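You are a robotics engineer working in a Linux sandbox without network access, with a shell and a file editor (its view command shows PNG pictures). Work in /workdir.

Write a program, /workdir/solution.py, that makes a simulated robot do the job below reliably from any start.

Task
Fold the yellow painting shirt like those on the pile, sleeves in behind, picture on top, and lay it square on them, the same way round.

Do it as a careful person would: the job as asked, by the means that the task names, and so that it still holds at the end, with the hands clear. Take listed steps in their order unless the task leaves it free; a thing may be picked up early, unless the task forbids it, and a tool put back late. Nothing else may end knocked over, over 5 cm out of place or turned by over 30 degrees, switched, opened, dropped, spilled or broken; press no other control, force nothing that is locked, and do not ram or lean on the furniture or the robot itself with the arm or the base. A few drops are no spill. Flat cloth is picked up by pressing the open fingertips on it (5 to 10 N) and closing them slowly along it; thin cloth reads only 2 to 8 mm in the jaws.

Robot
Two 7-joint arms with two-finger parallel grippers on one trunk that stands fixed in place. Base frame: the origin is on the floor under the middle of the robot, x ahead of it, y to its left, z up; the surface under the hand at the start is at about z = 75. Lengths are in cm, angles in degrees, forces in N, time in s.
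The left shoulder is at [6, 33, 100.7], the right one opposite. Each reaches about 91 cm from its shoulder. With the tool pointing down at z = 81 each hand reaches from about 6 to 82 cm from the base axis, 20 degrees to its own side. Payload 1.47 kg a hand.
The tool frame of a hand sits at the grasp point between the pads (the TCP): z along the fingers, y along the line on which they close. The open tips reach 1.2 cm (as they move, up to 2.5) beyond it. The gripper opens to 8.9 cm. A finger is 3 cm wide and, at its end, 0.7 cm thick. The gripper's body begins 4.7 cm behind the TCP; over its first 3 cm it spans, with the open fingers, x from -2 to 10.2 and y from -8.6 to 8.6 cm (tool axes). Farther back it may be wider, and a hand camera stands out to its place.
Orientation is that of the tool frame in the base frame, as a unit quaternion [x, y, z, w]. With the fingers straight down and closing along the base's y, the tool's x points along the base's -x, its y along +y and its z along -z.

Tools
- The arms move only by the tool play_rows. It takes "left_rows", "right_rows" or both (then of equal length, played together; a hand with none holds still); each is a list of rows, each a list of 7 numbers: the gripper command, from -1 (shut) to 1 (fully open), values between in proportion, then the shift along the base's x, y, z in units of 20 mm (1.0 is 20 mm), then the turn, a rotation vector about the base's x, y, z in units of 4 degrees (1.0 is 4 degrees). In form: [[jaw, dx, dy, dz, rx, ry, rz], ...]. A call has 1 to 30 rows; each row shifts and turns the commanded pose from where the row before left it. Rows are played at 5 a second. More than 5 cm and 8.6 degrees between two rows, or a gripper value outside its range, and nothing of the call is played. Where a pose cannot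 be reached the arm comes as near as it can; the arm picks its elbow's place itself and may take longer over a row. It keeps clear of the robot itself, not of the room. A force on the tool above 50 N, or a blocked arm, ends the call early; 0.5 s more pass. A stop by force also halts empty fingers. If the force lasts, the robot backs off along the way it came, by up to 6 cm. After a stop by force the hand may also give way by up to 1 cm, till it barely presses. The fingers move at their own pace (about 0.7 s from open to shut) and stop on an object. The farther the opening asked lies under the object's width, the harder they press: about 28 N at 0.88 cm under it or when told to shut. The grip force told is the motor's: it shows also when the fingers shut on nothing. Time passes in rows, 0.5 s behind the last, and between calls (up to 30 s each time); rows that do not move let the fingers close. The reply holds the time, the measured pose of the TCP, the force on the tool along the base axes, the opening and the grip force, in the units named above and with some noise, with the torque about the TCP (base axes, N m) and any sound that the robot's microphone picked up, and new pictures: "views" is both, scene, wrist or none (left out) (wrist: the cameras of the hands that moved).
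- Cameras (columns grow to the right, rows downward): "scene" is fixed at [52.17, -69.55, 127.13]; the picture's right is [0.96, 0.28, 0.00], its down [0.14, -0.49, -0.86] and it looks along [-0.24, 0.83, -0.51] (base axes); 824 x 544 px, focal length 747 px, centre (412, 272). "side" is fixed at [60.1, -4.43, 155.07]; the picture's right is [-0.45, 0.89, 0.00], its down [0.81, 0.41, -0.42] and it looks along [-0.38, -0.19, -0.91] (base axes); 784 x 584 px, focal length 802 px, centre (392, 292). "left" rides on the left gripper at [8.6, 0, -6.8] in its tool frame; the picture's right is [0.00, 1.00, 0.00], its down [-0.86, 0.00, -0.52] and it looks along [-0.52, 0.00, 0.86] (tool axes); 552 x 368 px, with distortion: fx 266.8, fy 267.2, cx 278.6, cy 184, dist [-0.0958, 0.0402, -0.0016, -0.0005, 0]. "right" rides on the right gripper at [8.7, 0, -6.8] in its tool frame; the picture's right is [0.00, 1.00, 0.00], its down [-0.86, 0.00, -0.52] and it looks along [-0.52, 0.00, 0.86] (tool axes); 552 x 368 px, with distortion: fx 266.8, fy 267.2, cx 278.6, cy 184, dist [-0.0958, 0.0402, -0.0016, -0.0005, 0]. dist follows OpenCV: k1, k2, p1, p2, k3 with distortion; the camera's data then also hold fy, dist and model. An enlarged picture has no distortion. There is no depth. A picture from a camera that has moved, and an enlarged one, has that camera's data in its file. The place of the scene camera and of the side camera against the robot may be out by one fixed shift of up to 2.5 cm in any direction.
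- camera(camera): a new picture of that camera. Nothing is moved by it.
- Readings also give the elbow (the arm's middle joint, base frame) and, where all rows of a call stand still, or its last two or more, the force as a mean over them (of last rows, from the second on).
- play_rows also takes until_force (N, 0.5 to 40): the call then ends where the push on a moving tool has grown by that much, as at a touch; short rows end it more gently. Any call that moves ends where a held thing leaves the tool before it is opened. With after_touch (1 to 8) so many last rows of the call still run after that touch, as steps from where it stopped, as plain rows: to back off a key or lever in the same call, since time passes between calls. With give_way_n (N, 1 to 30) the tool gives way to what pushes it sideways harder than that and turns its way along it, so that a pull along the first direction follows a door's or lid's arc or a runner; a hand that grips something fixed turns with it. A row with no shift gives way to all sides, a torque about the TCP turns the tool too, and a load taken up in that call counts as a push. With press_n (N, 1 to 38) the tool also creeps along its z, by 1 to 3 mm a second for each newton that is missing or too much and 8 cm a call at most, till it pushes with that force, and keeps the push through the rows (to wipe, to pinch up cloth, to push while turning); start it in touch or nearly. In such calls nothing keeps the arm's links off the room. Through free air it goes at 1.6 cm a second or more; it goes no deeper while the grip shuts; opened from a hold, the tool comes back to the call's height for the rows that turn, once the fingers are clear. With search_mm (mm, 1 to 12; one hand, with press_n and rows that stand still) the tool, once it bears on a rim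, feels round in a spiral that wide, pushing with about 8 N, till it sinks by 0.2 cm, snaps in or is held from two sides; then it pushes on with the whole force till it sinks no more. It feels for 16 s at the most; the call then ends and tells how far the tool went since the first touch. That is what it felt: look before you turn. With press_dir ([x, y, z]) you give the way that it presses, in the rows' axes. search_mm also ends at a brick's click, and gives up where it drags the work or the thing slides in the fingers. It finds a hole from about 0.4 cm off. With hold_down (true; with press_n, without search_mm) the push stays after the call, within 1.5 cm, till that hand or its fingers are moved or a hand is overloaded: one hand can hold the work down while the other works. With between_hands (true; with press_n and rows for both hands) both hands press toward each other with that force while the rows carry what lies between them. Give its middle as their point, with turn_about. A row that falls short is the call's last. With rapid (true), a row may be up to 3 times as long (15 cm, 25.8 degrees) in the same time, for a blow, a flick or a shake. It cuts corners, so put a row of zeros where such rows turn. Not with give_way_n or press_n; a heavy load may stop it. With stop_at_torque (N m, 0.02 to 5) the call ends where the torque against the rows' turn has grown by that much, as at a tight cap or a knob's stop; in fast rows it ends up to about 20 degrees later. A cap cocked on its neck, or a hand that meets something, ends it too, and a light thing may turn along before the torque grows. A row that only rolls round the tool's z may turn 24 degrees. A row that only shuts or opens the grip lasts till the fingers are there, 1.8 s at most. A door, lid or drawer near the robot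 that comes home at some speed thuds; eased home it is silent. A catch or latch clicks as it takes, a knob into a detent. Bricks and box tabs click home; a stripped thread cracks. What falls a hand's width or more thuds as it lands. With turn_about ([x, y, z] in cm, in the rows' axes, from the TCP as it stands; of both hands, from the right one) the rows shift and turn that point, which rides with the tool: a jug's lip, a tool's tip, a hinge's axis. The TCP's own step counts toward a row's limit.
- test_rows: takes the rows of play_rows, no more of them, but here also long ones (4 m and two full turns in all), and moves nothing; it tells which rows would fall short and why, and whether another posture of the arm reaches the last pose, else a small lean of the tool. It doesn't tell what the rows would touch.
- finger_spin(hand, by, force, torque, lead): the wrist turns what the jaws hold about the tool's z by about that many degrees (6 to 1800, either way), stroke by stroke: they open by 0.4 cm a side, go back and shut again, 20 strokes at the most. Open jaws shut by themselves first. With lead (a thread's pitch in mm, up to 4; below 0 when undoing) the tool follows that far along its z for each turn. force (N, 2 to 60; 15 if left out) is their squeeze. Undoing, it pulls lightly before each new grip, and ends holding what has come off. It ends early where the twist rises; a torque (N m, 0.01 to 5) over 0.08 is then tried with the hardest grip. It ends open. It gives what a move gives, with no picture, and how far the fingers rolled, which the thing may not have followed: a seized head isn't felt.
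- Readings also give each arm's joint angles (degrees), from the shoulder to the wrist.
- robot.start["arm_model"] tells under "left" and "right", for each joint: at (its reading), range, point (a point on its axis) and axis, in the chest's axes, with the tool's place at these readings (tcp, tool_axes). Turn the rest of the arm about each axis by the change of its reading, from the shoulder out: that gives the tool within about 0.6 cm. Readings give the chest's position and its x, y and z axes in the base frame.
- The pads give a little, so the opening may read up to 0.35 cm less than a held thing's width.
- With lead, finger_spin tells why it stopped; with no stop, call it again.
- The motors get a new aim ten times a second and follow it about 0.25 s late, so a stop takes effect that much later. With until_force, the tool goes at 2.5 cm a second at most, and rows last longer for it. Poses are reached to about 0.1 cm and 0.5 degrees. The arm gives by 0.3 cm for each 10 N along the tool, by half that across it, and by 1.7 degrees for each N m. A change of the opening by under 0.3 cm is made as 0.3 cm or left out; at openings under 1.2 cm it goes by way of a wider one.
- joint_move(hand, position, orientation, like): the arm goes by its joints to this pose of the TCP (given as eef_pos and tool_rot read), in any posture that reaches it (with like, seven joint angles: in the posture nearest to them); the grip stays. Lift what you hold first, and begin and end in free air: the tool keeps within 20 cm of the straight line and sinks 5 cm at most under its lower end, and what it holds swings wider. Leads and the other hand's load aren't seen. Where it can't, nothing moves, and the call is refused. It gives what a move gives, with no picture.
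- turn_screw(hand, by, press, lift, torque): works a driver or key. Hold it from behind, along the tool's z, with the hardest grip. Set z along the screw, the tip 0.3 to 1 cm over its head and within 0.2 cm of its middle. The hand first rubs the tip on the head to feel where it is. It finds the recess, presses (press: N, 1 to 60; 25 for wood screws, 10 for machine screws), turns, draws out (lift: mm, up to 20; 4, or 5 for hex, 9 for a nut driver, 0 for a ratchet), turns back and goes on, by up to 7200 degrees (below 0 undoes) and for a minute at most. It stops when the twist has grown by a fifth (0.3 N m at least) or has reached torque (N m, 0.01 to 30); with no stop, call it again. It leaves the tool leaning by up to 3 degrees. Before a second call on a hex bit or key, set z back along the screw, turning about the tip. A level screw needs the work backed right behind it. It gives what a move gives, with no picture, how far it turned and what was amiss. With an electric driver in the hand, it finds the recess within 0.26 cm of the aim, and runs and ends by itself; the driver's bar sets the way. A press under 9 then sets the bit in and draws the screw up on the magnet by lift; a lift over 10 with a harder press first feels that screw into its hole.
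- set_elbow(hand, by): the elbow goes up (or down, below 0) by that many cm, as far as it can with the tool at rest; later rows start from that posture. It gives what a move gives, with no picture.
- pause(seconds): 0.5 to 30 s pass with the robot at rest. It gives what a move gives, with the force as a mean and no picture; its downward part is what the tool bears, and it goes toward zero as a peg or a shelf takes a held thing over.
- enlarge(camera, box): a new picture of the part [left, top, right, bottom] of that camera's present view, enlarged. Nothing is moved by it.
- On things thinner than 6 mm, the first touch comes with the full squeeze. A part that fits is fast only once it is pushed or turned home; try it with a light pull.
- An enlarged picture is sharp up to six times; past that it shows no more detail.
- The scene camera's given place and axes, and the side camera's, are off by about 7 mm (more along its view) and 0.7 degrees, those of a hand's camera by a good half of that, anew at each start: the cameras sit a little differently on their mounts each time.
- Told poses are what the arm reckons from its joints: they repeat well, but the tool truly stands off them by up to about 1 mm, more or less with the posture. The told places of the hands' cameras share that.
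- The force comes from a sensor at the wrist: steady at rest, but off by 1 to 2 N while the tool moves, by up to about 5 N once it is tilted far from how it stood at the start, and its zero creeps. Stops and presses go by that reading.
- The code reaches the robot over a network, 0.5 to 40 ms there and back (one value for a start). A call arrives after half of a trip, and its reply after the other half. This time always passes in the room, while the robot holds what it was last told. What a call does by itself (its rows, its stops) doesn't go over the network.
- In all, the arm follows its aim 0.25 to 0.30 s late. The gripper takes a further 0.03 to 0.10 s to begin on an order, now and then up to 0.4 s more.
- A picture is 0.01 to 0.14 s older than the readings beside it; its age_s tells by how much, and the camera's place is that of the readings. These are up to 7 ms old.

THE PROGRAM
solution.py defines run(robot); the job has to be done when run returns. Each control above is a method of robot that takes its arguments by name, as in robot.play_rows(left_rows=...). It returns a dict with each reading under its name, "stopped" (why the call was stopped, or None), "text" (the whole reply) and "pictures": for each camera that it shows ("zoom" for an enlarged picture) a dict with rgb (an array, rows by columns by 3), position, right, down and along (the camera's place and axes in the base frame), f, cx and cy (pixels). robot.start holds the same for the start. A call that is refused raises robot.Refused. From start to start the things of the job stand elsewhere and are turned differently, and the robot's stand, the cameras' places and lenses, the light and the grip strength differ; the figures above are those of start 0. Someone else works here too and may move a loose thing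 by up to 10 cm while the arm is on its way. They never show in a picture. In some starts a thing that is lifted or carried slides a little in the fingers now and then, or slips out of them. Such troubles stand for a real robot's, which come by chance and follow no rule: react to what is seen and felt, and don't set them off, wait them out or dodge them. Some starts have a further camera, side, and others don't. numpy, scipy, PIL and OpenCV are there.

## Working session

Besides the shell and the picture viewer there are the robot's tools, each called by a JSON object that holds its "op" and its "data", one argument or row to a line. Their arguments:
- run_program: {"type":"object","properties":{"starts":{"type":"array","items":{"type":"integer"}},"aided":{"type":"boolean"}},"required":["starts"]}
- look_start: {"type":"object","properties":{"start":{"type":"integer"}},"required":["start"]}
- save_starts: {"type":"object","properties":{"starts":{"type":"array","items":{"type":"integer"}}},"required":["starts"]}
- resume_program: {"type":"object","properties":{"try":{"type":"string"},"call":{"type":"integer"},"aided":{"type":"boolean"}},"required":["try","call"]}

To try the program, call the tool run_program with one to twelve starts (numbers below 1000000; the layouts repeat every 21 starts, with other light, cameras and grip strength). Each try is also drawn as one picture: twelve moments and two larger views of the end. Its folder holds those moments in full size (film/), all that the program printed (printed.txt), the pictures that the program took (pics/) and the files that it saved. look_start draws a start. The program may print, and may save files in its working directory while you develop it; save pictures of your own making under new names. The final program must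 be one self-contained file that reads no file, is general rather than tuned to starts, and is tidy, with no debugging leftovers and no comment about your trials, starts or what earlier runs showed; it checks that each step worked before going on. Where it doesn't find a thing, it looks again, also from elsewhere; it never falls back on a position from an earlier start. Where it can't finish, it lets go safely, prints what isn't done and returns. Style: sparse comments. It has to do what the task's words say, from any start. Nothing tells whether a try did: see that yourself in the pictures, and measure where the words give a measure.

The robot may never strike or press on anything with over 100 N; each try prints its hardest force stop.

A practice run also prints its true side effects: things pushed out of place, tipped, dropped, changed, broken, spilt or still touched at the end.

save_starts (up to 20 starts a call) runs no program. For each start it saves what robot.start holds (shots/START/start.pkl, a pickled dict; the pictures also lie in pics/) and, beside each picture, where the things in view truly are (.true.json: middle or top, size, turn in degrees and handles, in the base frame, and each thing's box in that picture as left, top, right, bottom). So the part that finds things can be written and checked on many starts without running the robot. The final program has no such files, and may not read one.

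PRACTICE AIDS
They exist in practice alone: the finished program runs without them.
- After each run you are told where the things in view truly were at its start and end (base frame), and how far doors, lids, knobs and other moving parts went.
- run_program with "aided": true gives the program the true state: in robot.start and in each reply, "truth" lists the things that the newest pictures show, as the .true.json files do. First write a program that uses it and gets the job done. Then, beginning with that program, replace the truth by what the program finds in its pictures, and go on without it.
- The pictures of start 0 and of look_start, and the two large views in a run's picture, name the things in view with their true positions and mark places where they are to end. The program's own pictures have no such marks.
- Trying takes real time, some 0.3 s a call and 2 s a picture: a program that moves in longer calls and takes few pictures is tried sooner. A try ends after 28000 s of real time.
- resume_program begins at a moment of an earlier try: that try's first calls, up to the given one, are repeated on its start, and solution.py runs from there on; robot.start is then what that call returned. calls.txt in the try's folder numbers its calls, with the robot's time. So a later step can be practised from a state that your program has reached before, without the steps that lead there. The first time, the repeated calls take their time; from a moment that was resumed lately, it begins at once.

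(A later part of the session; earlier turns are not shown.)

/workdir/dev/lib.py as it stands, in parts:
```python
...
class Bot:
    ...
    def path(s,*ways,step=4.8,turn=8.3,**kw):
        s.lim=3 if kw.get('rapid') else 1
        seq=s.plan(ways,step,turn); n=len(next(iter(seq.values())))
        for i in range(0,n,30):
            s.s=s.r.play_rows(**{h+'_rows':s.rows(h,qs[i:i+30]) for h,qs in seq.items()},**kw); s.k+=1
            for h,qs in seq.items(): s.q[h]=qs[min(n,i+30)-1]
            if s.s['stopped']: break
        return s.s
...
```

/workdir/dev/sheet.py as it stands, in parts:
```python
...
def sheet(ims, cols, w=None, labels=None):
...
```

```bash
cd /workdir; ls runs/022_start7 runs/022_start7/film; cat runs/022_start7/log.txt | head -120; cat dev/mock2.py
```

```text
runs/022_start7:
calls.txt
film
film.png
log.txt
p002.jpg
p002.pkl
p003.jpg
p003.pkl
p005.jpg
p005.pkl
p010.jpg
p010.pkl
p018.jpg
p018.pkl
p025.jpg
p025.pkl
p033.jpg
p033.pkl
p041.jpg
p041.pkl
p049.jpg
p049.pkl
p057.jpg
p057.pkl
p065.jpg
p065.pkl
p072.jpg
p072.pkl
p079.jpg
p079.pkl
p086.jpg
p086.pkl
p093.jpg
p093.pkl
p101.jpg
p101.pkl
p103.jpg
p103.pkl
p112.jpg
p112.pkl
pics
printed.txt
solution.py
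v01_Pstart.jpg
v02_make_room.jpg
v03_hang_out.jpg
v04_hang_out.jpg
v05_hang_out.jpg
v06_lay_by_hem.jpg
v07_lay_by_hem.jpg
v08_lay_by_hem.jpg
v09_lay_by_shoulders.jpg
v10_fold_in.jpg
v11_fold_in.jpg
v12_fold_in.jpg
v13_fold_in.jpg
v14_fold_collar_over.jpg
v15_Pfold_collar_over.jpg
v16_Ptransfer.jpg
w005.pkl
w010.pkl
w018.pkl
w025.pkl
w033.pkl
w041.pkl
w049.pkl
w057.pkl
w065.pkl
w072.pkl
w079.pkl
w086.pkl
w093.pkl
w101.pkl
w103.pkl
w112.pkl

runs/022_start7/film:
00_0s.png
01_17s.png
02_36s.png
03_48s.png
04_70s.png
05_90s.png
06_112s.png
07_133s.png
08_160s.png
09_177s.png
10_212s.png
11_245s.png
>> survey call 0 ()
#1 fly t=3.0(+3.0,12r) R=1 |l [ 50.5  28.5 133.5] e=0.1 F[-0.1  0.  -0.2] w=8.89 J[11,-6,-5,67,-1,97,1] |r [ 50.5 -28.5 133.5] e=0.1 F[ 0.2 -0.3 -0.5] w=8.89 J[44,-7,-32,67,-6,97,4] 
>> find_pile call 3 ([ 44.7 -35.4])
#4 fly t=5.6(+2.6,5r) R=5 |l [ 38.1  45.  111.5] e=0.1 F[0.2 0.4 0. ] w=8.89 J[-1,-26,-15,117,-6,89,6] |r [ 39.2 -35.  111.5] e=0.1 F[ 0.1 -0.2 -0.3] w=8.89 J[34,-52,-23,136,-26,73,23] 
LOOK v01_Pstart call 5 corners=[[40.4,6.7,75.5],[45.0,-4.9,78.1],[61.2,-6.6,75.7],[55.2,13.6,75.8]] top_z=82.3 own_corners=[[53.2,2.1,75.1],[50.0,7.9,75.1],[47.9,11.6,75.5],[57.9,-4.8,75.1]] lies_open=0.24 neck=[51.8,14.3,75.1]
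>> feel_height call 5 (F([ 45.2 -35.1],8,[22.7 18.6]))
#6 fly t=7.1(+1.5,4r) R=6 |r [ 45.2 -35.1  86.5] e=0.1 F[ 0.2  0.3 -0.1] w=1.52 J[48,-9,-50,142,-10,45,8] 
#7 feel_height t=10.0(+2.9,9r) R=8 |r [ 45.3 -35.1  81.6] e=3.1 F[-0.4  0.1  0.6] w=1.52 J[49,2,-52,144,3,35,-2] STOP stopped in row 7 (right hand): the force on the tool changed by as much as was asked; the 
#8 feel_height t=10.9(+0.9,2r) R=9 |r [ 45.3 -35.2  89.7] e=0.1 F[-0.1  0.   0.3] w=1.52 J[46,-14,-48,139,-13,51,10] 
<< feel_height 79.1 F([ 45.2 -35.1],8,[22.7 18.6]) [([45.2, -34.8, 78.1], 7.0), ([46.4, -33.9, 76.0], 5.0)]
<< find_pile True F([ 45.2 -35.1],8,[22.6 18.5]) [([45.2, -34.8, 78.1], 7.0), ([46.4, -33.9, 76.0], 5.0)]
<< table (29.0,92.6,36.2)
>> make_room call 8 ()
>> spread call 8 ()
#9 fly t=13.6(+2.7,7r) R=10 |l [ 46.3   5.8 129.5] e=0.2 F[-0.1 -0.1  0. ] w=8.89 J[22,-4,11,73,1,89,-1] |r [ 38.  -44.8 111.4] e=0.2 F[ 0.  -0.2  0.1] w=1.52 J[32,-34,-36,116,-19,93,20] 
LOOK v02_make_room call 10 corners=[[40.4,6.7,75.5],[45.0,-4.9,78.1],[61.2,-6.6,75.7],[55.2,13.6,75.8]] top_z=82.3 own_corners=[[53.2,2.1,75.1],[50.0,7.9,75.1],[47.9,11.6,75.5],[57.9,-4.8,75.1]] lies_open=0.24 neck=[51.8,14.3,75.1]
HEM None - area 337 pink 0 flat False
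>> hang_out call 10 (..,..,2)
>> pinch call 10 ((2.2,{right:{p:[58.2 -5.3 75. ],az:42.6,lean:[0. 0.]}},{right:([58.2 -5.3],[-0.7  0.7])}))
#11 fly t=16.9(+3.3,8r) R=12 |l [ 38.   44.9 111.4] e=0.2 F[0.4 0.2 0.2] w=8.89 J[-2,-27,-13,117,-6,89,6] |r [59.8 -7.2 84.4] e=0.1 F[-0.1  0.   0.2] w=4.95 J[47,34,-26,94,18,55,-28] 
#12 pinch t=18.0(+1.1,3r) R=16 |r [59.9 -7.2 78.1] e=0.1 F[ 0.1 -0.2  0.5] w=4.95 J[46,41,-25,95,21,49,-30] 
#13 pinch t=20.2(+2.2,8r) R=28 |r [58.2 -5.3 77.8] e=0.3 F[ 1.3 -0.4  6.2] w=0.27 J[49,40,-25,98,21,47,-28] 
#14 haul t=23.7(+3.5,15r) R=47 |r [ 44.9  19.6 132.4] e=0.4 F[ 0.6 -0.3 -0.8] w=0.27 J[69,16,-21,57,8,65,7] 
#15 haul t=27.3(+3.6,15r) R=66 |r [ 45.  -14.5  79.3] e=0.1 F[0.2 0.4 0.7] w=0.27 J[124,-38,-114,161,-2,-25,-45] 
#16 release t=29.8(+2.5,6r) R=75 |r [ 45.1 -17.7  89. ] e=0.1 F[ 0.5 -0.4  0.5] w=2.61 J[79,-34,-73,162,-8,0,-33] 
#17 fly t=32.6(+2.8,6r) R=77 |l [ 41.4   9.  129.5] e=0.0 F[0.3 0.4 0.1] w=8.89 J[19,-16,11,85,4,89,-3] |r [ 38.  -45.1 111.4] e=0.2 F[-0.1 -0.2  0.2] w=2.61 J[24,-32,-32,117,-16,91,16] 
LOOK v03_hang_out call 18 corners=[[38.6,10.6,75.4],[41.5,-13.6,76.0],[48.6,-18.6,76.5],[48.8,15.1,75.5]] top_z=81.3 own_corners=[[49.1,-4.0,75.1],[45.2,13.1,75.1],[46.9,15.2,75.2],[48.6,-18.6,76.5]] lies_open=0.28 neck=[45.2,0.9,77.9]
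>> pinch call 18 ((2.3,{left:{p:[47.  12.4 75. ],az:-11.4,lean:[ 0. -0.]}},{left:([47.  12.4],[-0.2 -1. ])}))
#19 fly t=34.8(+2.2,7r) R=79 |l [47.5 14.8 84.4] e=0.0 F[0.1 0.  0.1] w=5.03 J[14,7,10,130,-2,43,14] |r [ 38.  -44.9 111.4] e=0.1 F[-0.3  0.5  0.3] w=2.61 J[24,-32,-31,117,-16,91,16] 
#20 pinch t=35.9(+1.1,3r) R=82 |l [47.6 14.8 78.1] e=0.1 F[-0.2  0.3  0.6] w=5.03 J[14,16,9,132,-5,32,15] 
#21 pinch t=38.0(+2.1,8r) R=93 |l [47.2 12.4 77.8] e=0.3 F[0.2 1.9 7.4] w=0.35 J[17,17,10,131,-6,32,20] 
#22 haul t=41.4(+3.4,14r) R=110 |l [ 44.9  -8.2 132.8] e=0.4 F[ 0.9 -0.4  0.1] w=0.35 J[29,9,21,57,-4,84,38] 
#23 haul t=45.5(+4.1,14r) R=130 |l [45.2 38.8 99. ] e=0.1 F[-0.3 -0.2  0.1] w=0.35 J[15,-29,-33,144,16,48,-38] 
#24 fly t=48.4(+2.9,8r) R=141 |r [ 42.    2.  129.6] e=0.1 F[ 0.2 -0.2 -0.2] w=8.89 J[50,0,-5,69,0,90,0] 
LOOK v04_hang_out call 25 corners=[[36.9,29.0,80.1],[47.4,2.2,75.2],[54.9,7.1,75.8],[48.2,38.9,91.9]] top_z=98.7 own_corners=[[49.6,10.6,75.2],[54.1,19.2,75.2],[45.1,38.2,96.8],[46.5,2.7,75.9]] lies_open=0.33 neck=[37.5,26.6,77.1]
>> pinch call 25 ((7.4,{right:{p:[48.4  5.5 75. ],az:-7.2,lean:[ 0. -0.]}},{right:([48.4  5.5],[0.1 1. ])}))
#26 fly t=50.5(+2.1,7r) R=150 |r [48.1  3.  84.5] e=0.1 F[-0.2  0.7  0.6] w=4.95 J[50,24,-10,107,5,50,44] 
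#27 pinch t=52.4(+1.9,3r) R=157 |r [48.   3.1 77.9] e=0.2 F[-0.2  0.1  0. ] w=4.95 J[49,31,-9,108,7,42,44] 
#28 pinch t=54.5(+2.1,8r) R=167 |r [48.5  5.6 77.6] e=0.4 F[-0.2 -1.4  6.7] w=0.27 J[49,34,-8,103,7,43,45] 
>> lay call 28 ([67.   5.9],0,35,37.3,38)
#29 haul t=58.4(+3.9,13r) R=187 |l [ 28.   24.8 120.5] e=0.2 F[-0.1 -0.3 -0.4] w=0.35 J[7,-39,7,110,5,109,13] |r [ 27.8 -12.7 120. ] e=0.5 F[-0.1  0.2 -0.3] w=0.27 J[52,-29,-6,105,-3,104,46] 
#30 haul t=62.1(+3.7,15r) R=207 |l [67.  24.6 78.8] e=0.1 F[-0.2 -0.2 -0.1] w=0.35 J[4,40,5,90,-4,50,11] |r [ 67.  -12.7  78.9] e=0.1 F[-0.1 -0.1 -0.1] w=0.31 J[32,47,-18,80,16,56,10] 
#31 release t=63.9(+1.8,6r) R=215 |l [67.  27.9 88.5] e=0.1 F[-0.1 -0.1 -0.4] w=2.57 J[1,32,5,87,-3,61,7] |r [ 67.  -16.1  88.5] e=0.1 F[ 0.1 -0.3 -0.2] w=2.61 J[30,37,-20,80,13,64,8] 
#32 fly t=66.8(+2.9,8r) R=217 |l [ 45.    8.8 129.4] e=0.2 F[ 0.1 -0.2  0. ] w=8.89 J[10,-10,18,80,5,89,-4] |r [ 38.1 -44.9 111.5] e=0.2 F[-0.2  0.   0. ] w=2.61 J[23,-31,-30,116,-15,91,16] 
LOOK v05_hang_out call 33 corners=[[36.6,21.1,75.2],[35.7,-9.3,75.2],[68.8,-13.4,76.3],[68.9,25.7,75.9]] top_z=79.6 own_corners=[[35.7,-9.3,75.2],[36.6,21.1,75.2],[66.3,26.5,75.6],[65.5,-14.3,76.4]] lies_open=0.67 neck=[51.7,6.7,77.4]
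HEM F([35.4  6. ],-1,[0. 0.]) H area 966 pink 14 flat False
    ((15.8,15.9,16.0,15.9,15.8,21.4,28.6,29.3),(15.6,15.9,16.0,15.9,15.8,20.0,28.4,28.8))
>> lay_by_hem call 33 (F([35.4  6. ],-1,[0. 0.]),..,True)
>> pinch call 33 ((26.9,{left:{p:[38.7 19.3 75. ],az:88.8,lean:[0. 0.]},right:{p:[38.3 -7.2 75. ],az:88.8,lean:[0. 0.]}},{left:([38.7 19.3],[ 1. -0.]),right:([38.3 -7.2],[ 1. -0.])}))
#34 fly t=70.1(+3.3,8r) R=220 |l [36.1 19.3 84.6] e=0.3 F[-0.2  0.3 -0.3] w=4.8 J[-12,-19,37,154,17,42,100] |r [35.9 -7.2 84.5] e=0.1 F[-0.3  0.   0.1] w=4.76 J[66,-3,-26,142,-2,41,-47] 
#35 pinch t=71.2(+1.1,3r) R=222 |l [36.1 19.2 78.1] e=0.1 F[ 0.2 -0.1  0.5] w=4.8 J[-17,-4,43,157,5,26,110] |r [35.8 -7.3 78. ] e=0.1 F[-0.2  0.   0.4] w=4.76 J[65,8,-24,145,6,28,-53] 
#36 pinch t=73.3(+2.1,8r) R=232 |l [38.6 19.2 77.7] e=0.4 F[-1.4 -0.8  5.5] w=0.35 J[-19,2,41,153,-3,25,114] |r [38.4 -7.2 77.7] e=0.4 F[-1.8 -0.3  6.1] w=0.35 J[62,11,-23,141,9,29,-57] 
>> lay call 36 ([73.5  2.7],0,42.0,26.6,42.0)
#37 haul t=76.4(+3.1,12r) R=248 |l [ 27.3  16.  124.2] e=0.3 F[-0.2 -0.4 -0.1] w=0.35 J[-9,-34,25,96,15,115,107] |r [ 27.3 -10.7 124.1] e=0.4 F[-0.5  0.2  0. ] w=0.35 J[65,-23,-12,92,-5,110,-38] 
#38 haul t=80.7(+4.3,17r) R=270 |l [73.7 15.9 78.9] e=0.2 F[ 0.1 -0.2 -0.2] w=0.35 J[3,62,23,54,-22,68,113] |r [ 73.5 -10.6  79. ] e=0.1 F[ 0.  -0.2  0.2] w=0.35 J[30,62,-23,54,22,64,-81] 
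#39 release t=83.2(+2.5,6r) R=278 |l [76.5 16.  88.3] e=0.2 F[-0.5  0.3 -0.1] w=2.57 J[0,54,26,57,-23,64,113] |r [ 76.3 -10.8  88.5] e=0.1 F[ 0.1 -0.2  0. ] w=2.57 J[30,55,-26,55,23,62,-82] 
#40 fly t=86.4(+3.2,9r) R=280 |l [ 48.    5.8 129.5] e=0.2 F[-0.4  0.   0.1] w=8.89 J[-25,-2,56,70,2,90,-1] |r [ 38.1 -44.9 111.5] e=0.1 F[-0.2 -0.1  0.1] w=2.57 J[31,-34,-36,116,-19,92,20] 
LOOK v06_lay_by_hem call 41 corners=[[37.4,-7.6,76.7],[76.3,-12.1,75.3],[76.9,17.4,75.5],[41.7,24.4,75.3]] top_z=78.2 own_corners=[[75.8,-12.4,76.1],[76.0,16.7,75.8],[41.0,21.6,77.0],[49.2,-11.2,75.1]] lies_open=0.89 neck=[34.5,3.3,75.2]
HEM F([76.8  2.9],180,[0. 0.]) H area 1322 pink 63 flat True
    ((15.9,15.5,15.5,15.5,15.3,20.2,43.5,40.7),(15.7,15.7,15.7,15.5,15.3,20.6,43.1,41.1))
>> lay_by_hem call 41 (F([76.8  2.9],180,[0. 0.]),..,True)
>> pinch call 41 ((10.6,{left:{p:[73.7 16.2 75. ],az:89.8,lean:[0. 0.]},right:{p:[73.7 -9.9 75.4],az:89.8,lean:[ 0.1 15. ]}},{left:([73.7 16.2],[-1.  0.]),right:([ 73.7 -10.4],[-1.  0.])}))
#42 fly t=90.2(+3.8,9r) R=283 |l [75.8 16.1 84.6] e=0.2 F[0.4 0.2 0.1] w=4.76 J[0,57,26,56,-24,65,113] |r [ 75.8 -10.6  84.8] e=0.1 F[-0.1 -0.4  0.1] w=4.88 J[26,59,-25,53,40,67,-91] 
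#43 pinch t=91.5(+1.3,3r) R=286 |l [75.7 16.1 78. ] e=0.1 F[0.3 0.3 1.2] w=4.76 J[1,62,24,59,-25,58,114] |r [ 75.8 -10.6  78.3] e=0.0 F[ 0.1 -0.2 -0.2] w=4.88 J[26,64,-25,55,44,61,-95] 
#44 pinch t=93.6(+2.1,8r) R=297 |l [73.6 16.1 77.8] e=0.3 F[1.8 0.1 5.9] w=0.47 J[-1,56,24,70,-25,53,116] |r [ 73.6 -10.4  77.8] e=0.6 F[ 1.5 -0.2  5.4] w=0.31 J[30,58,-25,67,45,55,-98] 
>> lay call 44 ([50.  -3.8],-90,34,26.6,42.0)
#45 haul t=98.5(+4.9,21r) R=319 |l [ 62.4  34.9 123.6] e=0.7 F[-0.3  0.2 -0.5] w=0.43 J[-48,21,55,60,-1,91,3] |r [ 36.   32.6 123.3] e=0.5 F[ 0.4  0.2 -0.2] w=0.2 J[87,29,-40,58,36,60,50] 
#46 haul t=102.6(+4.1,17r) R=339 |l [63.3 -3.1 78.8] e=0.0 F[ 0.1 -0.4  0.4] w=0.43 J[0,55,39,81,-20,45,37] |r [36.7 -4.6 78.8] e=0.0 F[-0.1  0.1  0.3] w=0.2 J[82,9,-39,145,52,24,-4] 
#47 release t=105.1(+2.5,6r) R=345 |l [63.3 -6.2 88.4] e=0.1 F[0.4 0.1 0.5] w=2.57 J[4,50,42,72,-18,57,40] |r [36.8 -7.8 88.4] e=0.1 F[-0.2 -0.1  0.2] w=2.61 J[72,-16,-38,149,9,34,26] 
#48 fly t=107.4(+2.3,8r) R=346 |l [ 44.9  15.4 129.5] e=0.1 F[-0.4 -0.1  0.5] w=8.89 J[-30,-22,36,85,20,91,-14] |r [ 37.9 -45.1 111.5] e=0.2 F[-0.4  0.2  0. ] w=2.61 J[37,-37,-38,116,-22,94,23] 
LOOK v07_lay_by_hem call 49 corners=[[34.4,-6.0,76.7],[64.8,-6.5,75.8],[72.0,25.0,75.4],[27.7,25.4,74.5]] top_z=78.9 own_corners=[[34.4,-6.0,76.7],[63.9,-6.3,76.2],[69.1,25.9,76.7],[27.0,24.6,74.0]] lies_open=0.89 neck=[51.3,32.1,75.2]
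HEM F([49.7 -6.9],88,[0. 0.]) H area 1286 pink 50 flat False
    ((15.7,15.8,15.8,14.7,15.9,23.6,39.9,37.8),(16.0,15.8,15.7,15.3,15.3,20.7,39.7,37.5))
>> lay_by_hem call 49 (F([49.7 -6.9],88,[0. 0.]),..,True)
>> pinch call 49 ((32.9,{left:{p:[36.7 -3.6 75. ],az:-2.2,lean:[ 0. -0.]},right:{p:[63.  -4.  75.2],az:-2.2,lean:[-8.   0.3]}},{left:([36.7 -3.6],[0. 1.]),right:([63.3 -4.1],[0. 1.])}))
#50 fly t=110.5(+3.1,8r) R=349 |l [36.6 -6.1 84.6] e=0.2 F[0.  0.  0.1] w=4.8 J[-66,-34,112,118,39,56,22] |r [63.4 -6.4 84.7] e=0.2 F[-0.5  0.1  0.2] w=4.8 J[42,49,-30,69,26,76,13] 
#51 pinch t=112.5(+2.0,3r) R=353 |l [36.6 -6.  77.9] e=0.2 F[ 0.   0.  -0.2] w=4.8 J[-72,-40,121,119,48,49,17] |r [63.4 -6.4 78.2] e=0.1 F[-0.5  0.1  0.2] w=4.8 J[42,54,-28,72,28,69,12] 
#52 pinch t=114.6(+2.1,8r) R=363 |l [36.8 -3.9 77.7] e=0.4 F[-1.3 -0.4  8.9] w=0.31 J[-71,-39,119,123,48,47,15] |r [63.4 -4.  77.7] e=0.5 F[-1.4 -1.3  7.6] w=0.31 J[42,56,-27,69,28,68,15] 
>> lay call 52 ([73.5  2.7],0,42.0,26.6,42.0)
#53 haul t=118.7(+4.1,18r) R=382 |l [ 27.4  16.1 124.1] e=0.4 F[ 0.3 -0.9 -0.5] w=0.31 J[3,-32,19,97,10,113,-66] |r [ 27.3 -10.7 124. ] e=0.5 F[ 0.1  0.  -0.1] w=0.31 J[72,-24,-16,92,-6,110,144] 
#54 haul t=122.9(+4.2,17r) R=403 |l [73.4 15.9 78.9] e=0.1 F[ 0.  -0.5  0.2] w=0.31 J[7,60,14,56,-13,66,-70] |r [ 73.4 -10.7  78.9] e=0.1 F[-0.3  0.1 -0.3] w=0.31 J[32,63,-28,55,27,65,98] 
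#55 release t=125.5(+2.6,6r) R=410 |l [76.4 16.  88.4] e=0.1 F[0.3 0.  0.1] w=2.65 J[6,54,15,54,-13,66,-72] |r [ 76.3 -10.8  88.4] e=0.1 F[-0.3 -0.2  0.1] w=2.61 J[32,55,-29,57,27,62,96] 
#56 fly t=128.7(+3.2,9r) R=412 |l [ 48.    5.8 129.5] e=0.2 F[-0.1 -0.4  0.4] w=8.89 J[12,-1,20,70,0,90,0] |r [ 38.1 -45.  111.5] e=0.1 F[-0.4  0.   0.1] w=2.61 J[36,-36,-38,116,-21,94,22] 
LOOK v08_lay_by_hem call 57 corners=[[42.4,25.0,75.8],[39.8,-16.7,75.8],[76.9,-12.1,75.4],[76.0,18.5,75.9]] top_z=77.5 own_corners=[[76.0,18.5,75.9],[76.4,-11.9,76.3],[43.9,-16.0,75.1],[42.4,25.0,75.8]] lies_open=0.96 neck=[33.7,1.3,75.2]
HEM F([76.2  2.6],182,[0. 0.]) H area 1428 pink 0 flat True
    ((16.0,16.0,15.9,15.9,16.0,20.5,43.3,41.0),(15.9,15.8,16.0,15.9,16.1,24.1,43.5,40.9))
>> lay_by_shoulders call 57 (F([76.2  2.6],182,[0. 0.]),..)
>> pinch call 57 ((26.9,{left:{p:[38.2 13.2 75. ],az:-87.9,lean:[ 0. -0.]},right:{p:[ 38.9 -10.8  75. ],az:-87.9,lean:[ 0. -0.]}},{left:([38.2 13.2],[1. 0.]),right:([ 38.9 -10.8],[1. 0.])}))
#58 fly t=131.5(+2.8,7r) R=414 |l [35.8 12.9 84.5] e=0.2 F[-0.2  0.  -0.4] w=4.76 J[19,-10,15,149,4,40,-57] |r [ 36.5 -11.1  84.5] e=0.2 F[-0.5 -0.1  0.1] w=4.76 J[36,-6,0,146,0,40,124] 
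#59 pinch t=133.4(+1.9,3r) R=418 |l [35.7 13.  78.1] e=0.1 F[ 0.4 -0.3  0. ] w=4.76 J[18,1,15,152,-1,27,-53] |r [ 36.5 -11.1  78. ] e=0.1 F[-0.3  0.1  0.3] w=4.76 J[36,4,0,149,0,27,123] 
#60 pinch t=135.6(+2.2,8r) R=432 |l [38.1 13.  77.7] e=0.4 F[-1.8 -1.1  7. ] w=0.31 J[17,5,14,149,-3,26,-54] |r [ 39.  -10.8  77.6] e=0.4 F[-1.6  0.8  6.1] w=0.43 J[35,8,-1,144,0,28,122] 
>> lay call 60 ([37.   2.7],0,38.0,24,38.0)
#61 haul t=139.3(+3.7,14r) R=449 |l [ 73.7  15.1 119.8] e=0.3 F[ 0.3 -0.9 -0.1] w=0.27 J[10,27,9,55,-5,67,-73] |r [ 73.5 -10.  119.6] e=0.4 F[ 0.   0.4 -0.4] w=0.39 J[23,27,-6,57,4,62,107] 
#62 haul t=143.0(+3.7,16r) R=468 |l [37.  14.6 79. ] e=0.1 F[ 0.2 -0.3  0. ] w=0.27 J[15,0,16,152,0,28,-59] |r [37.  -9.3 79. ] e=0.0 F[-0.2  0.  -0.1] w=0.39 J[37,5,0,146,0,30,128] 
#63 release t=144.9(+1.9,6r) R=474 |l [33.7 14.6 88.5] e=0.1 F[ 0.2 -0.5  0. ] w=2.61 J[18,-21,15,152,7,49,-62] |r [33.7 -9.3 88.7] e=0.1 F[-0.3  0.1  0. ] w=2.57 J[38,-14,2,146,1,48,130] 
#64 fly t=147.0(+2.1,7r) R=475 |l [ 51.3   5.4 129.5] e=0.1 F[ 0.3 -0.1  0.1] w=8.89 J[11,7,23,61,-3,92,2] |r [ 38.  -45.  111.4] e=0.1 F[-0.3  0.2  0.4] w=2.57 J[39,-38,-40,116,-24,94,24] 
LOOK v09_lay_by_shoulders call 65 corners=[[38.5,-14.6,77.0],[74.5,-11.2,75.9],[75.6,19.4,75.2],[41.5,26.0,75.7]] top_z=78.1 own_corners=[[75.6,19.4,75.2],[73.8,-10.7,75.2],[42.6,-12.5,75.1],[42.5,26.8,75.5]] lies_open=0.92 neck=[33.2,3.1,75.2]
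HEM F([74.9  3.1],179,[0. 0.]) H area 1380 pink 0 flat True
    ((15.5,15.6,16.1,16.4,16.7,19.8,42.3,40.2),(16.1,16.0,15.7,15.6,15.7,22.8,42.4,39.9))
>> fold_sides call 65 (F([74.9  3.1],179,[0. 0.]),..)
>> fold_in call 65 (F([74.9  3.1],179,[0. 0.]),[ 3.5 12.5],1,9.1,1.6)
>> pinch call 65 ((3.2,{right:{p:[71.1 -9.4 75. ],az:-1.3,lean:[ 0. -0.]}},{right:([71.1 -9.4],[0. 1.])}))
#66 fly t=149.4(+2.4,8r) R=478 |l [ 37.9  45.2 111.5] e=0.2 F[ 0.   0.  -0.3] w=8.89 J[-14,-26,-5,118,-2,88,1] |r [ 71.  -11.8  84.5] e=0.1 F[-0.1  0.4  0.5] w=5.03 J[35,56,-32,60,27,71,8] 
#67 pinch t=150.7(+1.3,3r) R=480 |r [ 71.  -11.8  77.9] e=0.1 F[-0.3 -0.2 -0.3] w=5.03 J[36,60,-32,62,31,65,5] 
#68 pinch t=152.8(+2.1,8r) R=491 |r [71.2 -9.4 77.6] e=0.4 F[-0.1 -1.5  6.6] w=0.31 J[37,63,-32,59,30,65,9] 
#69 haul t=154.7(+1.9,6r) R=498 |r [70.9 -2.4 78.5] e=0.5 F[-0.5  0.1  0.4] w=0.31 J[40,64,-30,55,30,63,14] 
#70 release t=156.6(+1.9,6r) R=505 |r [70.7  0.8 88.1] e=0.1 F[-0.3  0.1  0.1] w=2.65 J[43,56,-31,55,28,65,18] 
#71 fly t=159.7(+3.1,9r) R=507 |l [ 49.    6.6 123.4] e=0.1 F[ 0.2 -0.5  0.4] w=8.89 J[8,-7,21,88,4,78,-2] |r [ 38.2 -44.8 111.5] e=0.3 F[-0.4  0.1  0. ] w=2.61 J[44,-40,-42,115,-25,96,27] 
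LOOK v10_fold_in call 72 corners=[[41.5,26.0,75.7],[37.5,-11.8,76.0],[75.2,-5.6,75.2],[75.7,19.5,75.2]] top_z=77.6 own_corners=[[75.7,19.5,75.2],[74.0,0.3,76.6],[42.9,-12.4,75.1],[42.5,26.8,75.6]] lies_open=0.85 neck=[33.4,2.9,75.2]
>> fold_in call 72 (F([74.9  3.1],179,[0. 0.]),[  2.9 -13.2],-1,9.4,1.6)
>> pinch call 72 ((1.9,{left:{p:[72.3 16.3 75. ],az:-1.3,lean:[ 0. -0.]}},{left:([72.3 16.3],[-0. -1.])}))
#73 fly t=162.5(+2.8,7r) R=510 |l [72.3 18.8 84.6] e=0.2 F[-0.5 -0.3  0. ] w=4.99 J[7,50,8,64,-7,67,14] |r [ 37.9 -45.3 111.4] e=0.3 F[-0.4  0.4  0.1] w=2.65 J[43,-41,-41,116,-26,96,27] 
#74 pinch t=164.4(+1.9,3r) R=515 |l [72.3 18.8 77.9] e=0.1 F[-0.3 -0.5  0. ] w=4.99 J[7,54,8,67,-7,59,14] 
#75 pinch t=166.6(+2.2,8r) R=527 |l [72.5 16.4 77.7] e=0.3 F[-0.3  0.8  5.7] w=0.35 J[10,57,8,63,-7,61,16] 
#76 haul t=168.5(+1.9,6r) R=535 |l [71.8  8.6 78.5] e=0.6 F[-0.1 -0.3  0.7] w=0.31 J[16,60,8,55,-7,64,22] 
#77 release t=170.2(+1.7,6r) R=543 |l [71.7  5.5 88. ] e=0.1 F[ 0.3 -0.4 -0.6] w=2.61 J[19,53,8,54,-7,68,24] 
#78 fly t=172.9(+2.7,7r) R=546 |l [ 48.6   8.  123.4] e=0.1 F[-0.3 -0.1  0.2] w=8.89 J[13,-9,15,89,3,78,-2] |r [ 38.  -44.9 111.5] e=0.1 F[-0.3  0.1  0.1] w=2.65 J[44,-40,-42,116,-25,96,27] 
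LOOK v11_fold_in call 79 corners=[[32.3,-1.9,75.2],[75.4,-5.5,75.2],[75.6,12.0,75.2],[45.4,26.6,75.7]] top_z=77.9 own_corners=[[74.1,6.0,77.0],[74.1,0.4,76.6],[42.9,-12.4,75.1],[45.4,26.6,75.7]] lies_open=0.77 neck=[33.9,3.5,75.2]
>> fold_in call 79 (F([76.2  3.1],180,[0. 0.]),[33.1 16.3],1,8.4,1.7)
>> pinch call 79 ((4.2,{right:{p:[ 43.1 -13.2  75. ],az:-0.0,lean:[ 0. -0.]}},{right:([ 43.1 -13.2],[0. 1.])}))
import sys,os; sys.path.insert(0,'/workdir/dev')
from mock import *
m=load(); J=m.Job; R=[None]
def after(name,g):
    f=getattr(J,name)
    def h(self,*a,**k):
        r=f(self,*a,**k); g(self,R[0],*a,**k); return r
    setattr(J,name,h)
def rect(F,a,b,w): return F.world([(a,w),(b,w),(b,-w),(a,-w)])
def ho(j,r,*a): r.flat(j.where,np.random.choice([0,0,0,180,90,-90])+np.random.uniform(-20,20),np.random.rand()<.5)
after('hang_out',ho)
def lay(j,r,end,facing,length,width,drop=None,way=1,crosswise=False):
    if way<0 and crosswise: r.flat(end+16*m.heading(facing),180,False)
    else: r.flat(end-21*way*m.heading(facing),facing+(180 if way>0 else 0),False if abs(facing)<1 else way>0)
after('lay',lay)
cnt=[0]
def fi(j,r,shirt,*a,**k):
    cnt[0]+=1
    if cnt[0]%4==0: r.cloth=rect(shirt,0,42.5,9.5)
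after('fold_in',fi)
def fc(j,r,shirt,o):
    F=m.Frame(j.where+3*shirt.u,shirt.turn+180); r.cloth=rect(F,-11,11,9.5); r.pink=rect(F,-10,0,4)
after('fold_collar_over',fc)
def tr(j,r,folded,F,level): r.cloth=rect(F,-11,11,9.5); r.pink=rect(F,-10,0,4)
after('transfer',tr)
fp=J.find_pile
def find_pile(self,spot,extra=0.):
    if self.pile is not None: R[0].pile=dict(centre=[*self.pile.origin,79.2],yaw=self.pile.turn-90)
    return fp(self,spot,extra)
J.find_pile=find_pile
for n in map(int,sys.argv[1:]):
    os.makedirs(f'/tmp/mock/0_start{n}',exist_ok=True); os.chdir(f'/tmp/mock/0_start{n}'); print('=====',n); R[0]=Mock(n); cnt[0]=0; np.random.seed(n)
    t=thing(R[0].things,'yellow')[0]; t.setdefault('neck',[0,0,0]); t.setdefault('own_corners',[[0,0,0]]*4)
    m.run(R[0])
```

```bash
cd /workdir; cat dev/sheet.py; python3 - <<'P'
import sys,glob,os; sys.path.insert(0,'/workdir/dev')
from sheet import *
fs=['runs/022_start7/p005.jpg','runs/022_start7/p112.jpg']+sorted(glob.glob('runs/047*/p*.jpg'))[-4:]
cv2.imwrite('pics/a.png',sheet([cv2.imread(f) for f in fs],3,560,[f[5:] for f in fs]))
P
cat runs/022_start7/printed.txt | tail -5; cat dev/mock.py | head -70
```

```text
import cv2, numpy as np, sys
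def sheet(ims, cols, w=None, labels=None):
    if w is None: w=ims[0].shape[1]
    h=int(max(im.shape[0]*w/im.shape[1] for im in ims))
    rows=(len(ims)+cols-1)//cols
    out=np.zeros((rows*h,cols*w,3),np.uint8)
    for i,im in enumerate(ims):
        if im.ndim==2: im=cv2.cvtColor(im,cv2.COLOR_GRAY2BGR)
        hh=int(im.shape[0]*w/im.shape[1])
        im=cv2.resize(im,(w,hh),interpolation=cv2.INTER_AREA)
        if labels: 
            cv2.putText(im,str(labels[i]),(3,14),0,0.5,(0,0,0),3);cv2.putText(im,str(labels[i]),(3,14),0,0.5,(255,255,255),1)
        out[i//cols*h:i//cols*h+hh,i%cols*w:i%cols*w+w]=im
    return out
if __name__=='__main__':
    out,cols,w=sys.argv[1],int(sys.argv[2]),int(sys.argv[3])
    fs=sys.argv[4:]
    cv2.imwrite(out,sheet([cv2.imread(f) for f in fs],cols,w,[f.split('/')[-1][:-4] for f in fs]))
import sys, os, json, glob, importlib.util
sys.path.insert(0,'/workdir/dev')
from kin import *
class Refused(Exception): pass
TEE=np.array([(15.5,0),(15.5,26),(19,24.5),(24,33),(14,39),(6,42),(0,40.5),(-6,42),(-14,39),(-24,33),(-19,24.5),(-15.5,26),(-15.5,0)],float)
class Mock:
    Refused=Refused
    def __init__(s,n,table=None):
        s.start=pickle.load(open(f'/workdir/shots/{n}/start.pkl','rb')); th={}
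        for f in glob.glob(f'/workdir/shots/{n}/pics/*.true.json')+glob.glob(f'/workdir/shots/{(n+21)%42 if (n+21)%42<40 else n}/pics/*.true.json'):
            for t in json.load(open(f))['things']: th[(t['name'],t['centre'][2])]=t
        s.things=list(th.values()); s.start['truth']=s.things; s.start.setdefault('text','')
        s.q={h:np.array(s.start[h+'_joint angles']) for h in HANDS}; s.w={h:8.9 for h in HANDS}; s.t=0
        sh=thing(s.things,'yellow')[0]; s.cloth=np.array(sh['corners'])[:,:2]; s.pink=None
        s.pile=max(thing(s.things,'folded'),key=lambda t:t['centre'][2])
        T=json.load(open('/workdir/dev/tables.json')); s.table=T[n%21]
    def state(s,**k):
        d=dict(clock=s.t,stopped=None,text='',pictures={},truth=s.things,**k)
        for h in HANDS:
            p,R,_,_=K[h].fk(s.q[h]); d.update({h+'_eef_pos':p.tolist(),h+'_tool_rot':Rot.from_matrix(R).as_quat().tolist(),h+'_force':[0,0,0],h+'_gripper_width':max(.3,s.w[h]),h+'_gripper_force':20 if s.w[h]<.3 else 0,h+'_joint angles':s.q[h].tolist()})
        return d
    def play_rows(s,left_rows=None,right_rows=None,**k):
        lim=3 if k.get('rapid') else 1
        for h,rows in(('left',left_rows),('right',right_rows)):
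            if rows is None: continue
            assert 1<=len(rows)<=30
            p,R,_,_=K[h].fk(s.q[h]); R=Rot.from_matrix(R); worst=0
            for r in rows:
                r=np.array(r); assert abs(r[0])<=1 and np.linalg.norm(r[1:4])<=2.5*lim and np.linalg.norm(r[4:])<=2.15*lim
                if k.get('until_force') and p[2]+2*r[3]<79.2+2.45 and np.linalg.norm(p[:2]-s.pile['centre'][:2])<6:
                    p[2]=79.2+2.45; s.q[h],e=K[h].ik(s.q[h],p,R); return dict(s.state(),stopped='force')
                p=p+2*r[1:4]; R=Rot.from_rotvec(4*r[4:],degrees=True)*R; s.q[h],e=K[h].ik(s.q[h],p,R); s.w[h]=(r[0]+1)*4.45; worst=max(worst,e)
            if worst>.6: print(f'!!! {h} short by {worst:.1f} -> {p} {np.round(s.q[h])}')
            n=len(rows)
        if left_rows and right_rows: assert len(left_rows)==len(right_rows)
        s.t+=n*.2+.5
        d=s.state()
        return d
    def joint_move(s,hand,position,orientation,like):
        s.q[hand],e=K[hand].ik(like,np.array(position),Rot.from_quat(orientation),80); s.t+=3
        if e>.5: print('!!! joint move fails')
        return s.state()
    def test_rows(s,**k): return dict(text="")
    def pause(s,seconds): s.t+=seconds; return s.state()
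    def cam(s,c,box=None):
        if c in HANDS:
            p,R,_,_=K[c].fk(s.q[c]); C=R@np.array([[0,1,0],[-.8565,0,-.5162],[-.5162,0,.8565]]).T
            pic=dict(position=p+R@CAMP,right=C[:,0],down=C[:,1],along=C[:,2],f=267.,cx=276.,cy=184.)
        else: pic={k:v for k,v in s.start['pictures'][c].items()}
        if box is not None:
            z=min(552/(box[2]-box[0]),368/(box[3]-box[1])); pic.update(f=pic['f']*z,cx=276-((box[0]+box[2])/2-pic['cx'])*z,cy=184-((box[1]+box[3])/2-pic['cy'])*z)
        im=np.full((368,552,3),(150,150,140),np.uint8); uv=np.stack(np.meshgrid(np.arange(552),np.arange(368)),-1)
        def paint(poly,z,col):
            X=onplane(pic,uv,z); m=np.zeros((800,1200),np.uint8); cv2.fillPoly(m,[np.round((np.array(poly)+[0,120])[:,::-1]*5).astype(np.int32)],255)
            im[(cv2.remap(m,((X[...,1]+120)*5).astype(np.float32),(X[...,0]*5).astype(np.float32),1)>127)&(rays(pic,uv)[...,2]<0)]=col
        x0,x1,y0,y1=s.table; paint([(x0,y0),(x1,y0),(x1,y1),(x0,y1)],75,(120,146,124)); paint(s.cloth,75.3,(190,160,76))
        if s.pink is not None: paint(s.pink,75.3,(215,148,130))
        c0=np.array(s.pile['centre'][:2]); u=hd(s.pile['yaw']+90)[:2]; v=hd(s.pile['yaw']+180)[:2]
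        paint([c0+u*a+v*b for a,b in[(-11.4,-9.4),(10,-9.4),(11.4,-5),(10.3,0),(11.4,5),(10,9.4),(-11.4,9.4)]],79.2,(190,160,76))
        paint([c0+u*(-6+5*np.cos(t))+v*3.8*np.sin(t) for t in np.arange(0,6.3,.3)],79.2,(215,148,130))
        pic['rgb']=np.clip(im+np.random.randn(368,552,3)*2,0,255).astype(np.uint8); return pic
    def camera(s,camera): return dict(s.state(),pictures={camera:s.cam(camera)})
    def enlarge(s,camera,box): return dict(s.state(),pictures={'zoom':s.cam(camera,box)})
    def flat(s,c,az,face=False):
        u=hd(az)[:2]; v=hd(az-90)[:2]; f=lambda P:np.array(c)+P[:,:1]*v+(P[:,1:]-21)*u
        s.cloth=f(TEE); t=thing(s.things,'yellow')[0]; t['own_corners']=np.c_[s.cloth[[0,-1,3,-4]],[75]*4].tolist()
        s.pink=f(np.array([(4,21),(4,31),(-4,31),(-4,21.)])) if face else None
def load(f='/workdir/solution.py'):
    sp=importlib.util.spec_from_file_location('sol',f); m=importlib.util.module_from_spec(sp); sp.loader.exec_module(m); return m
if __name__=='__main__':
```

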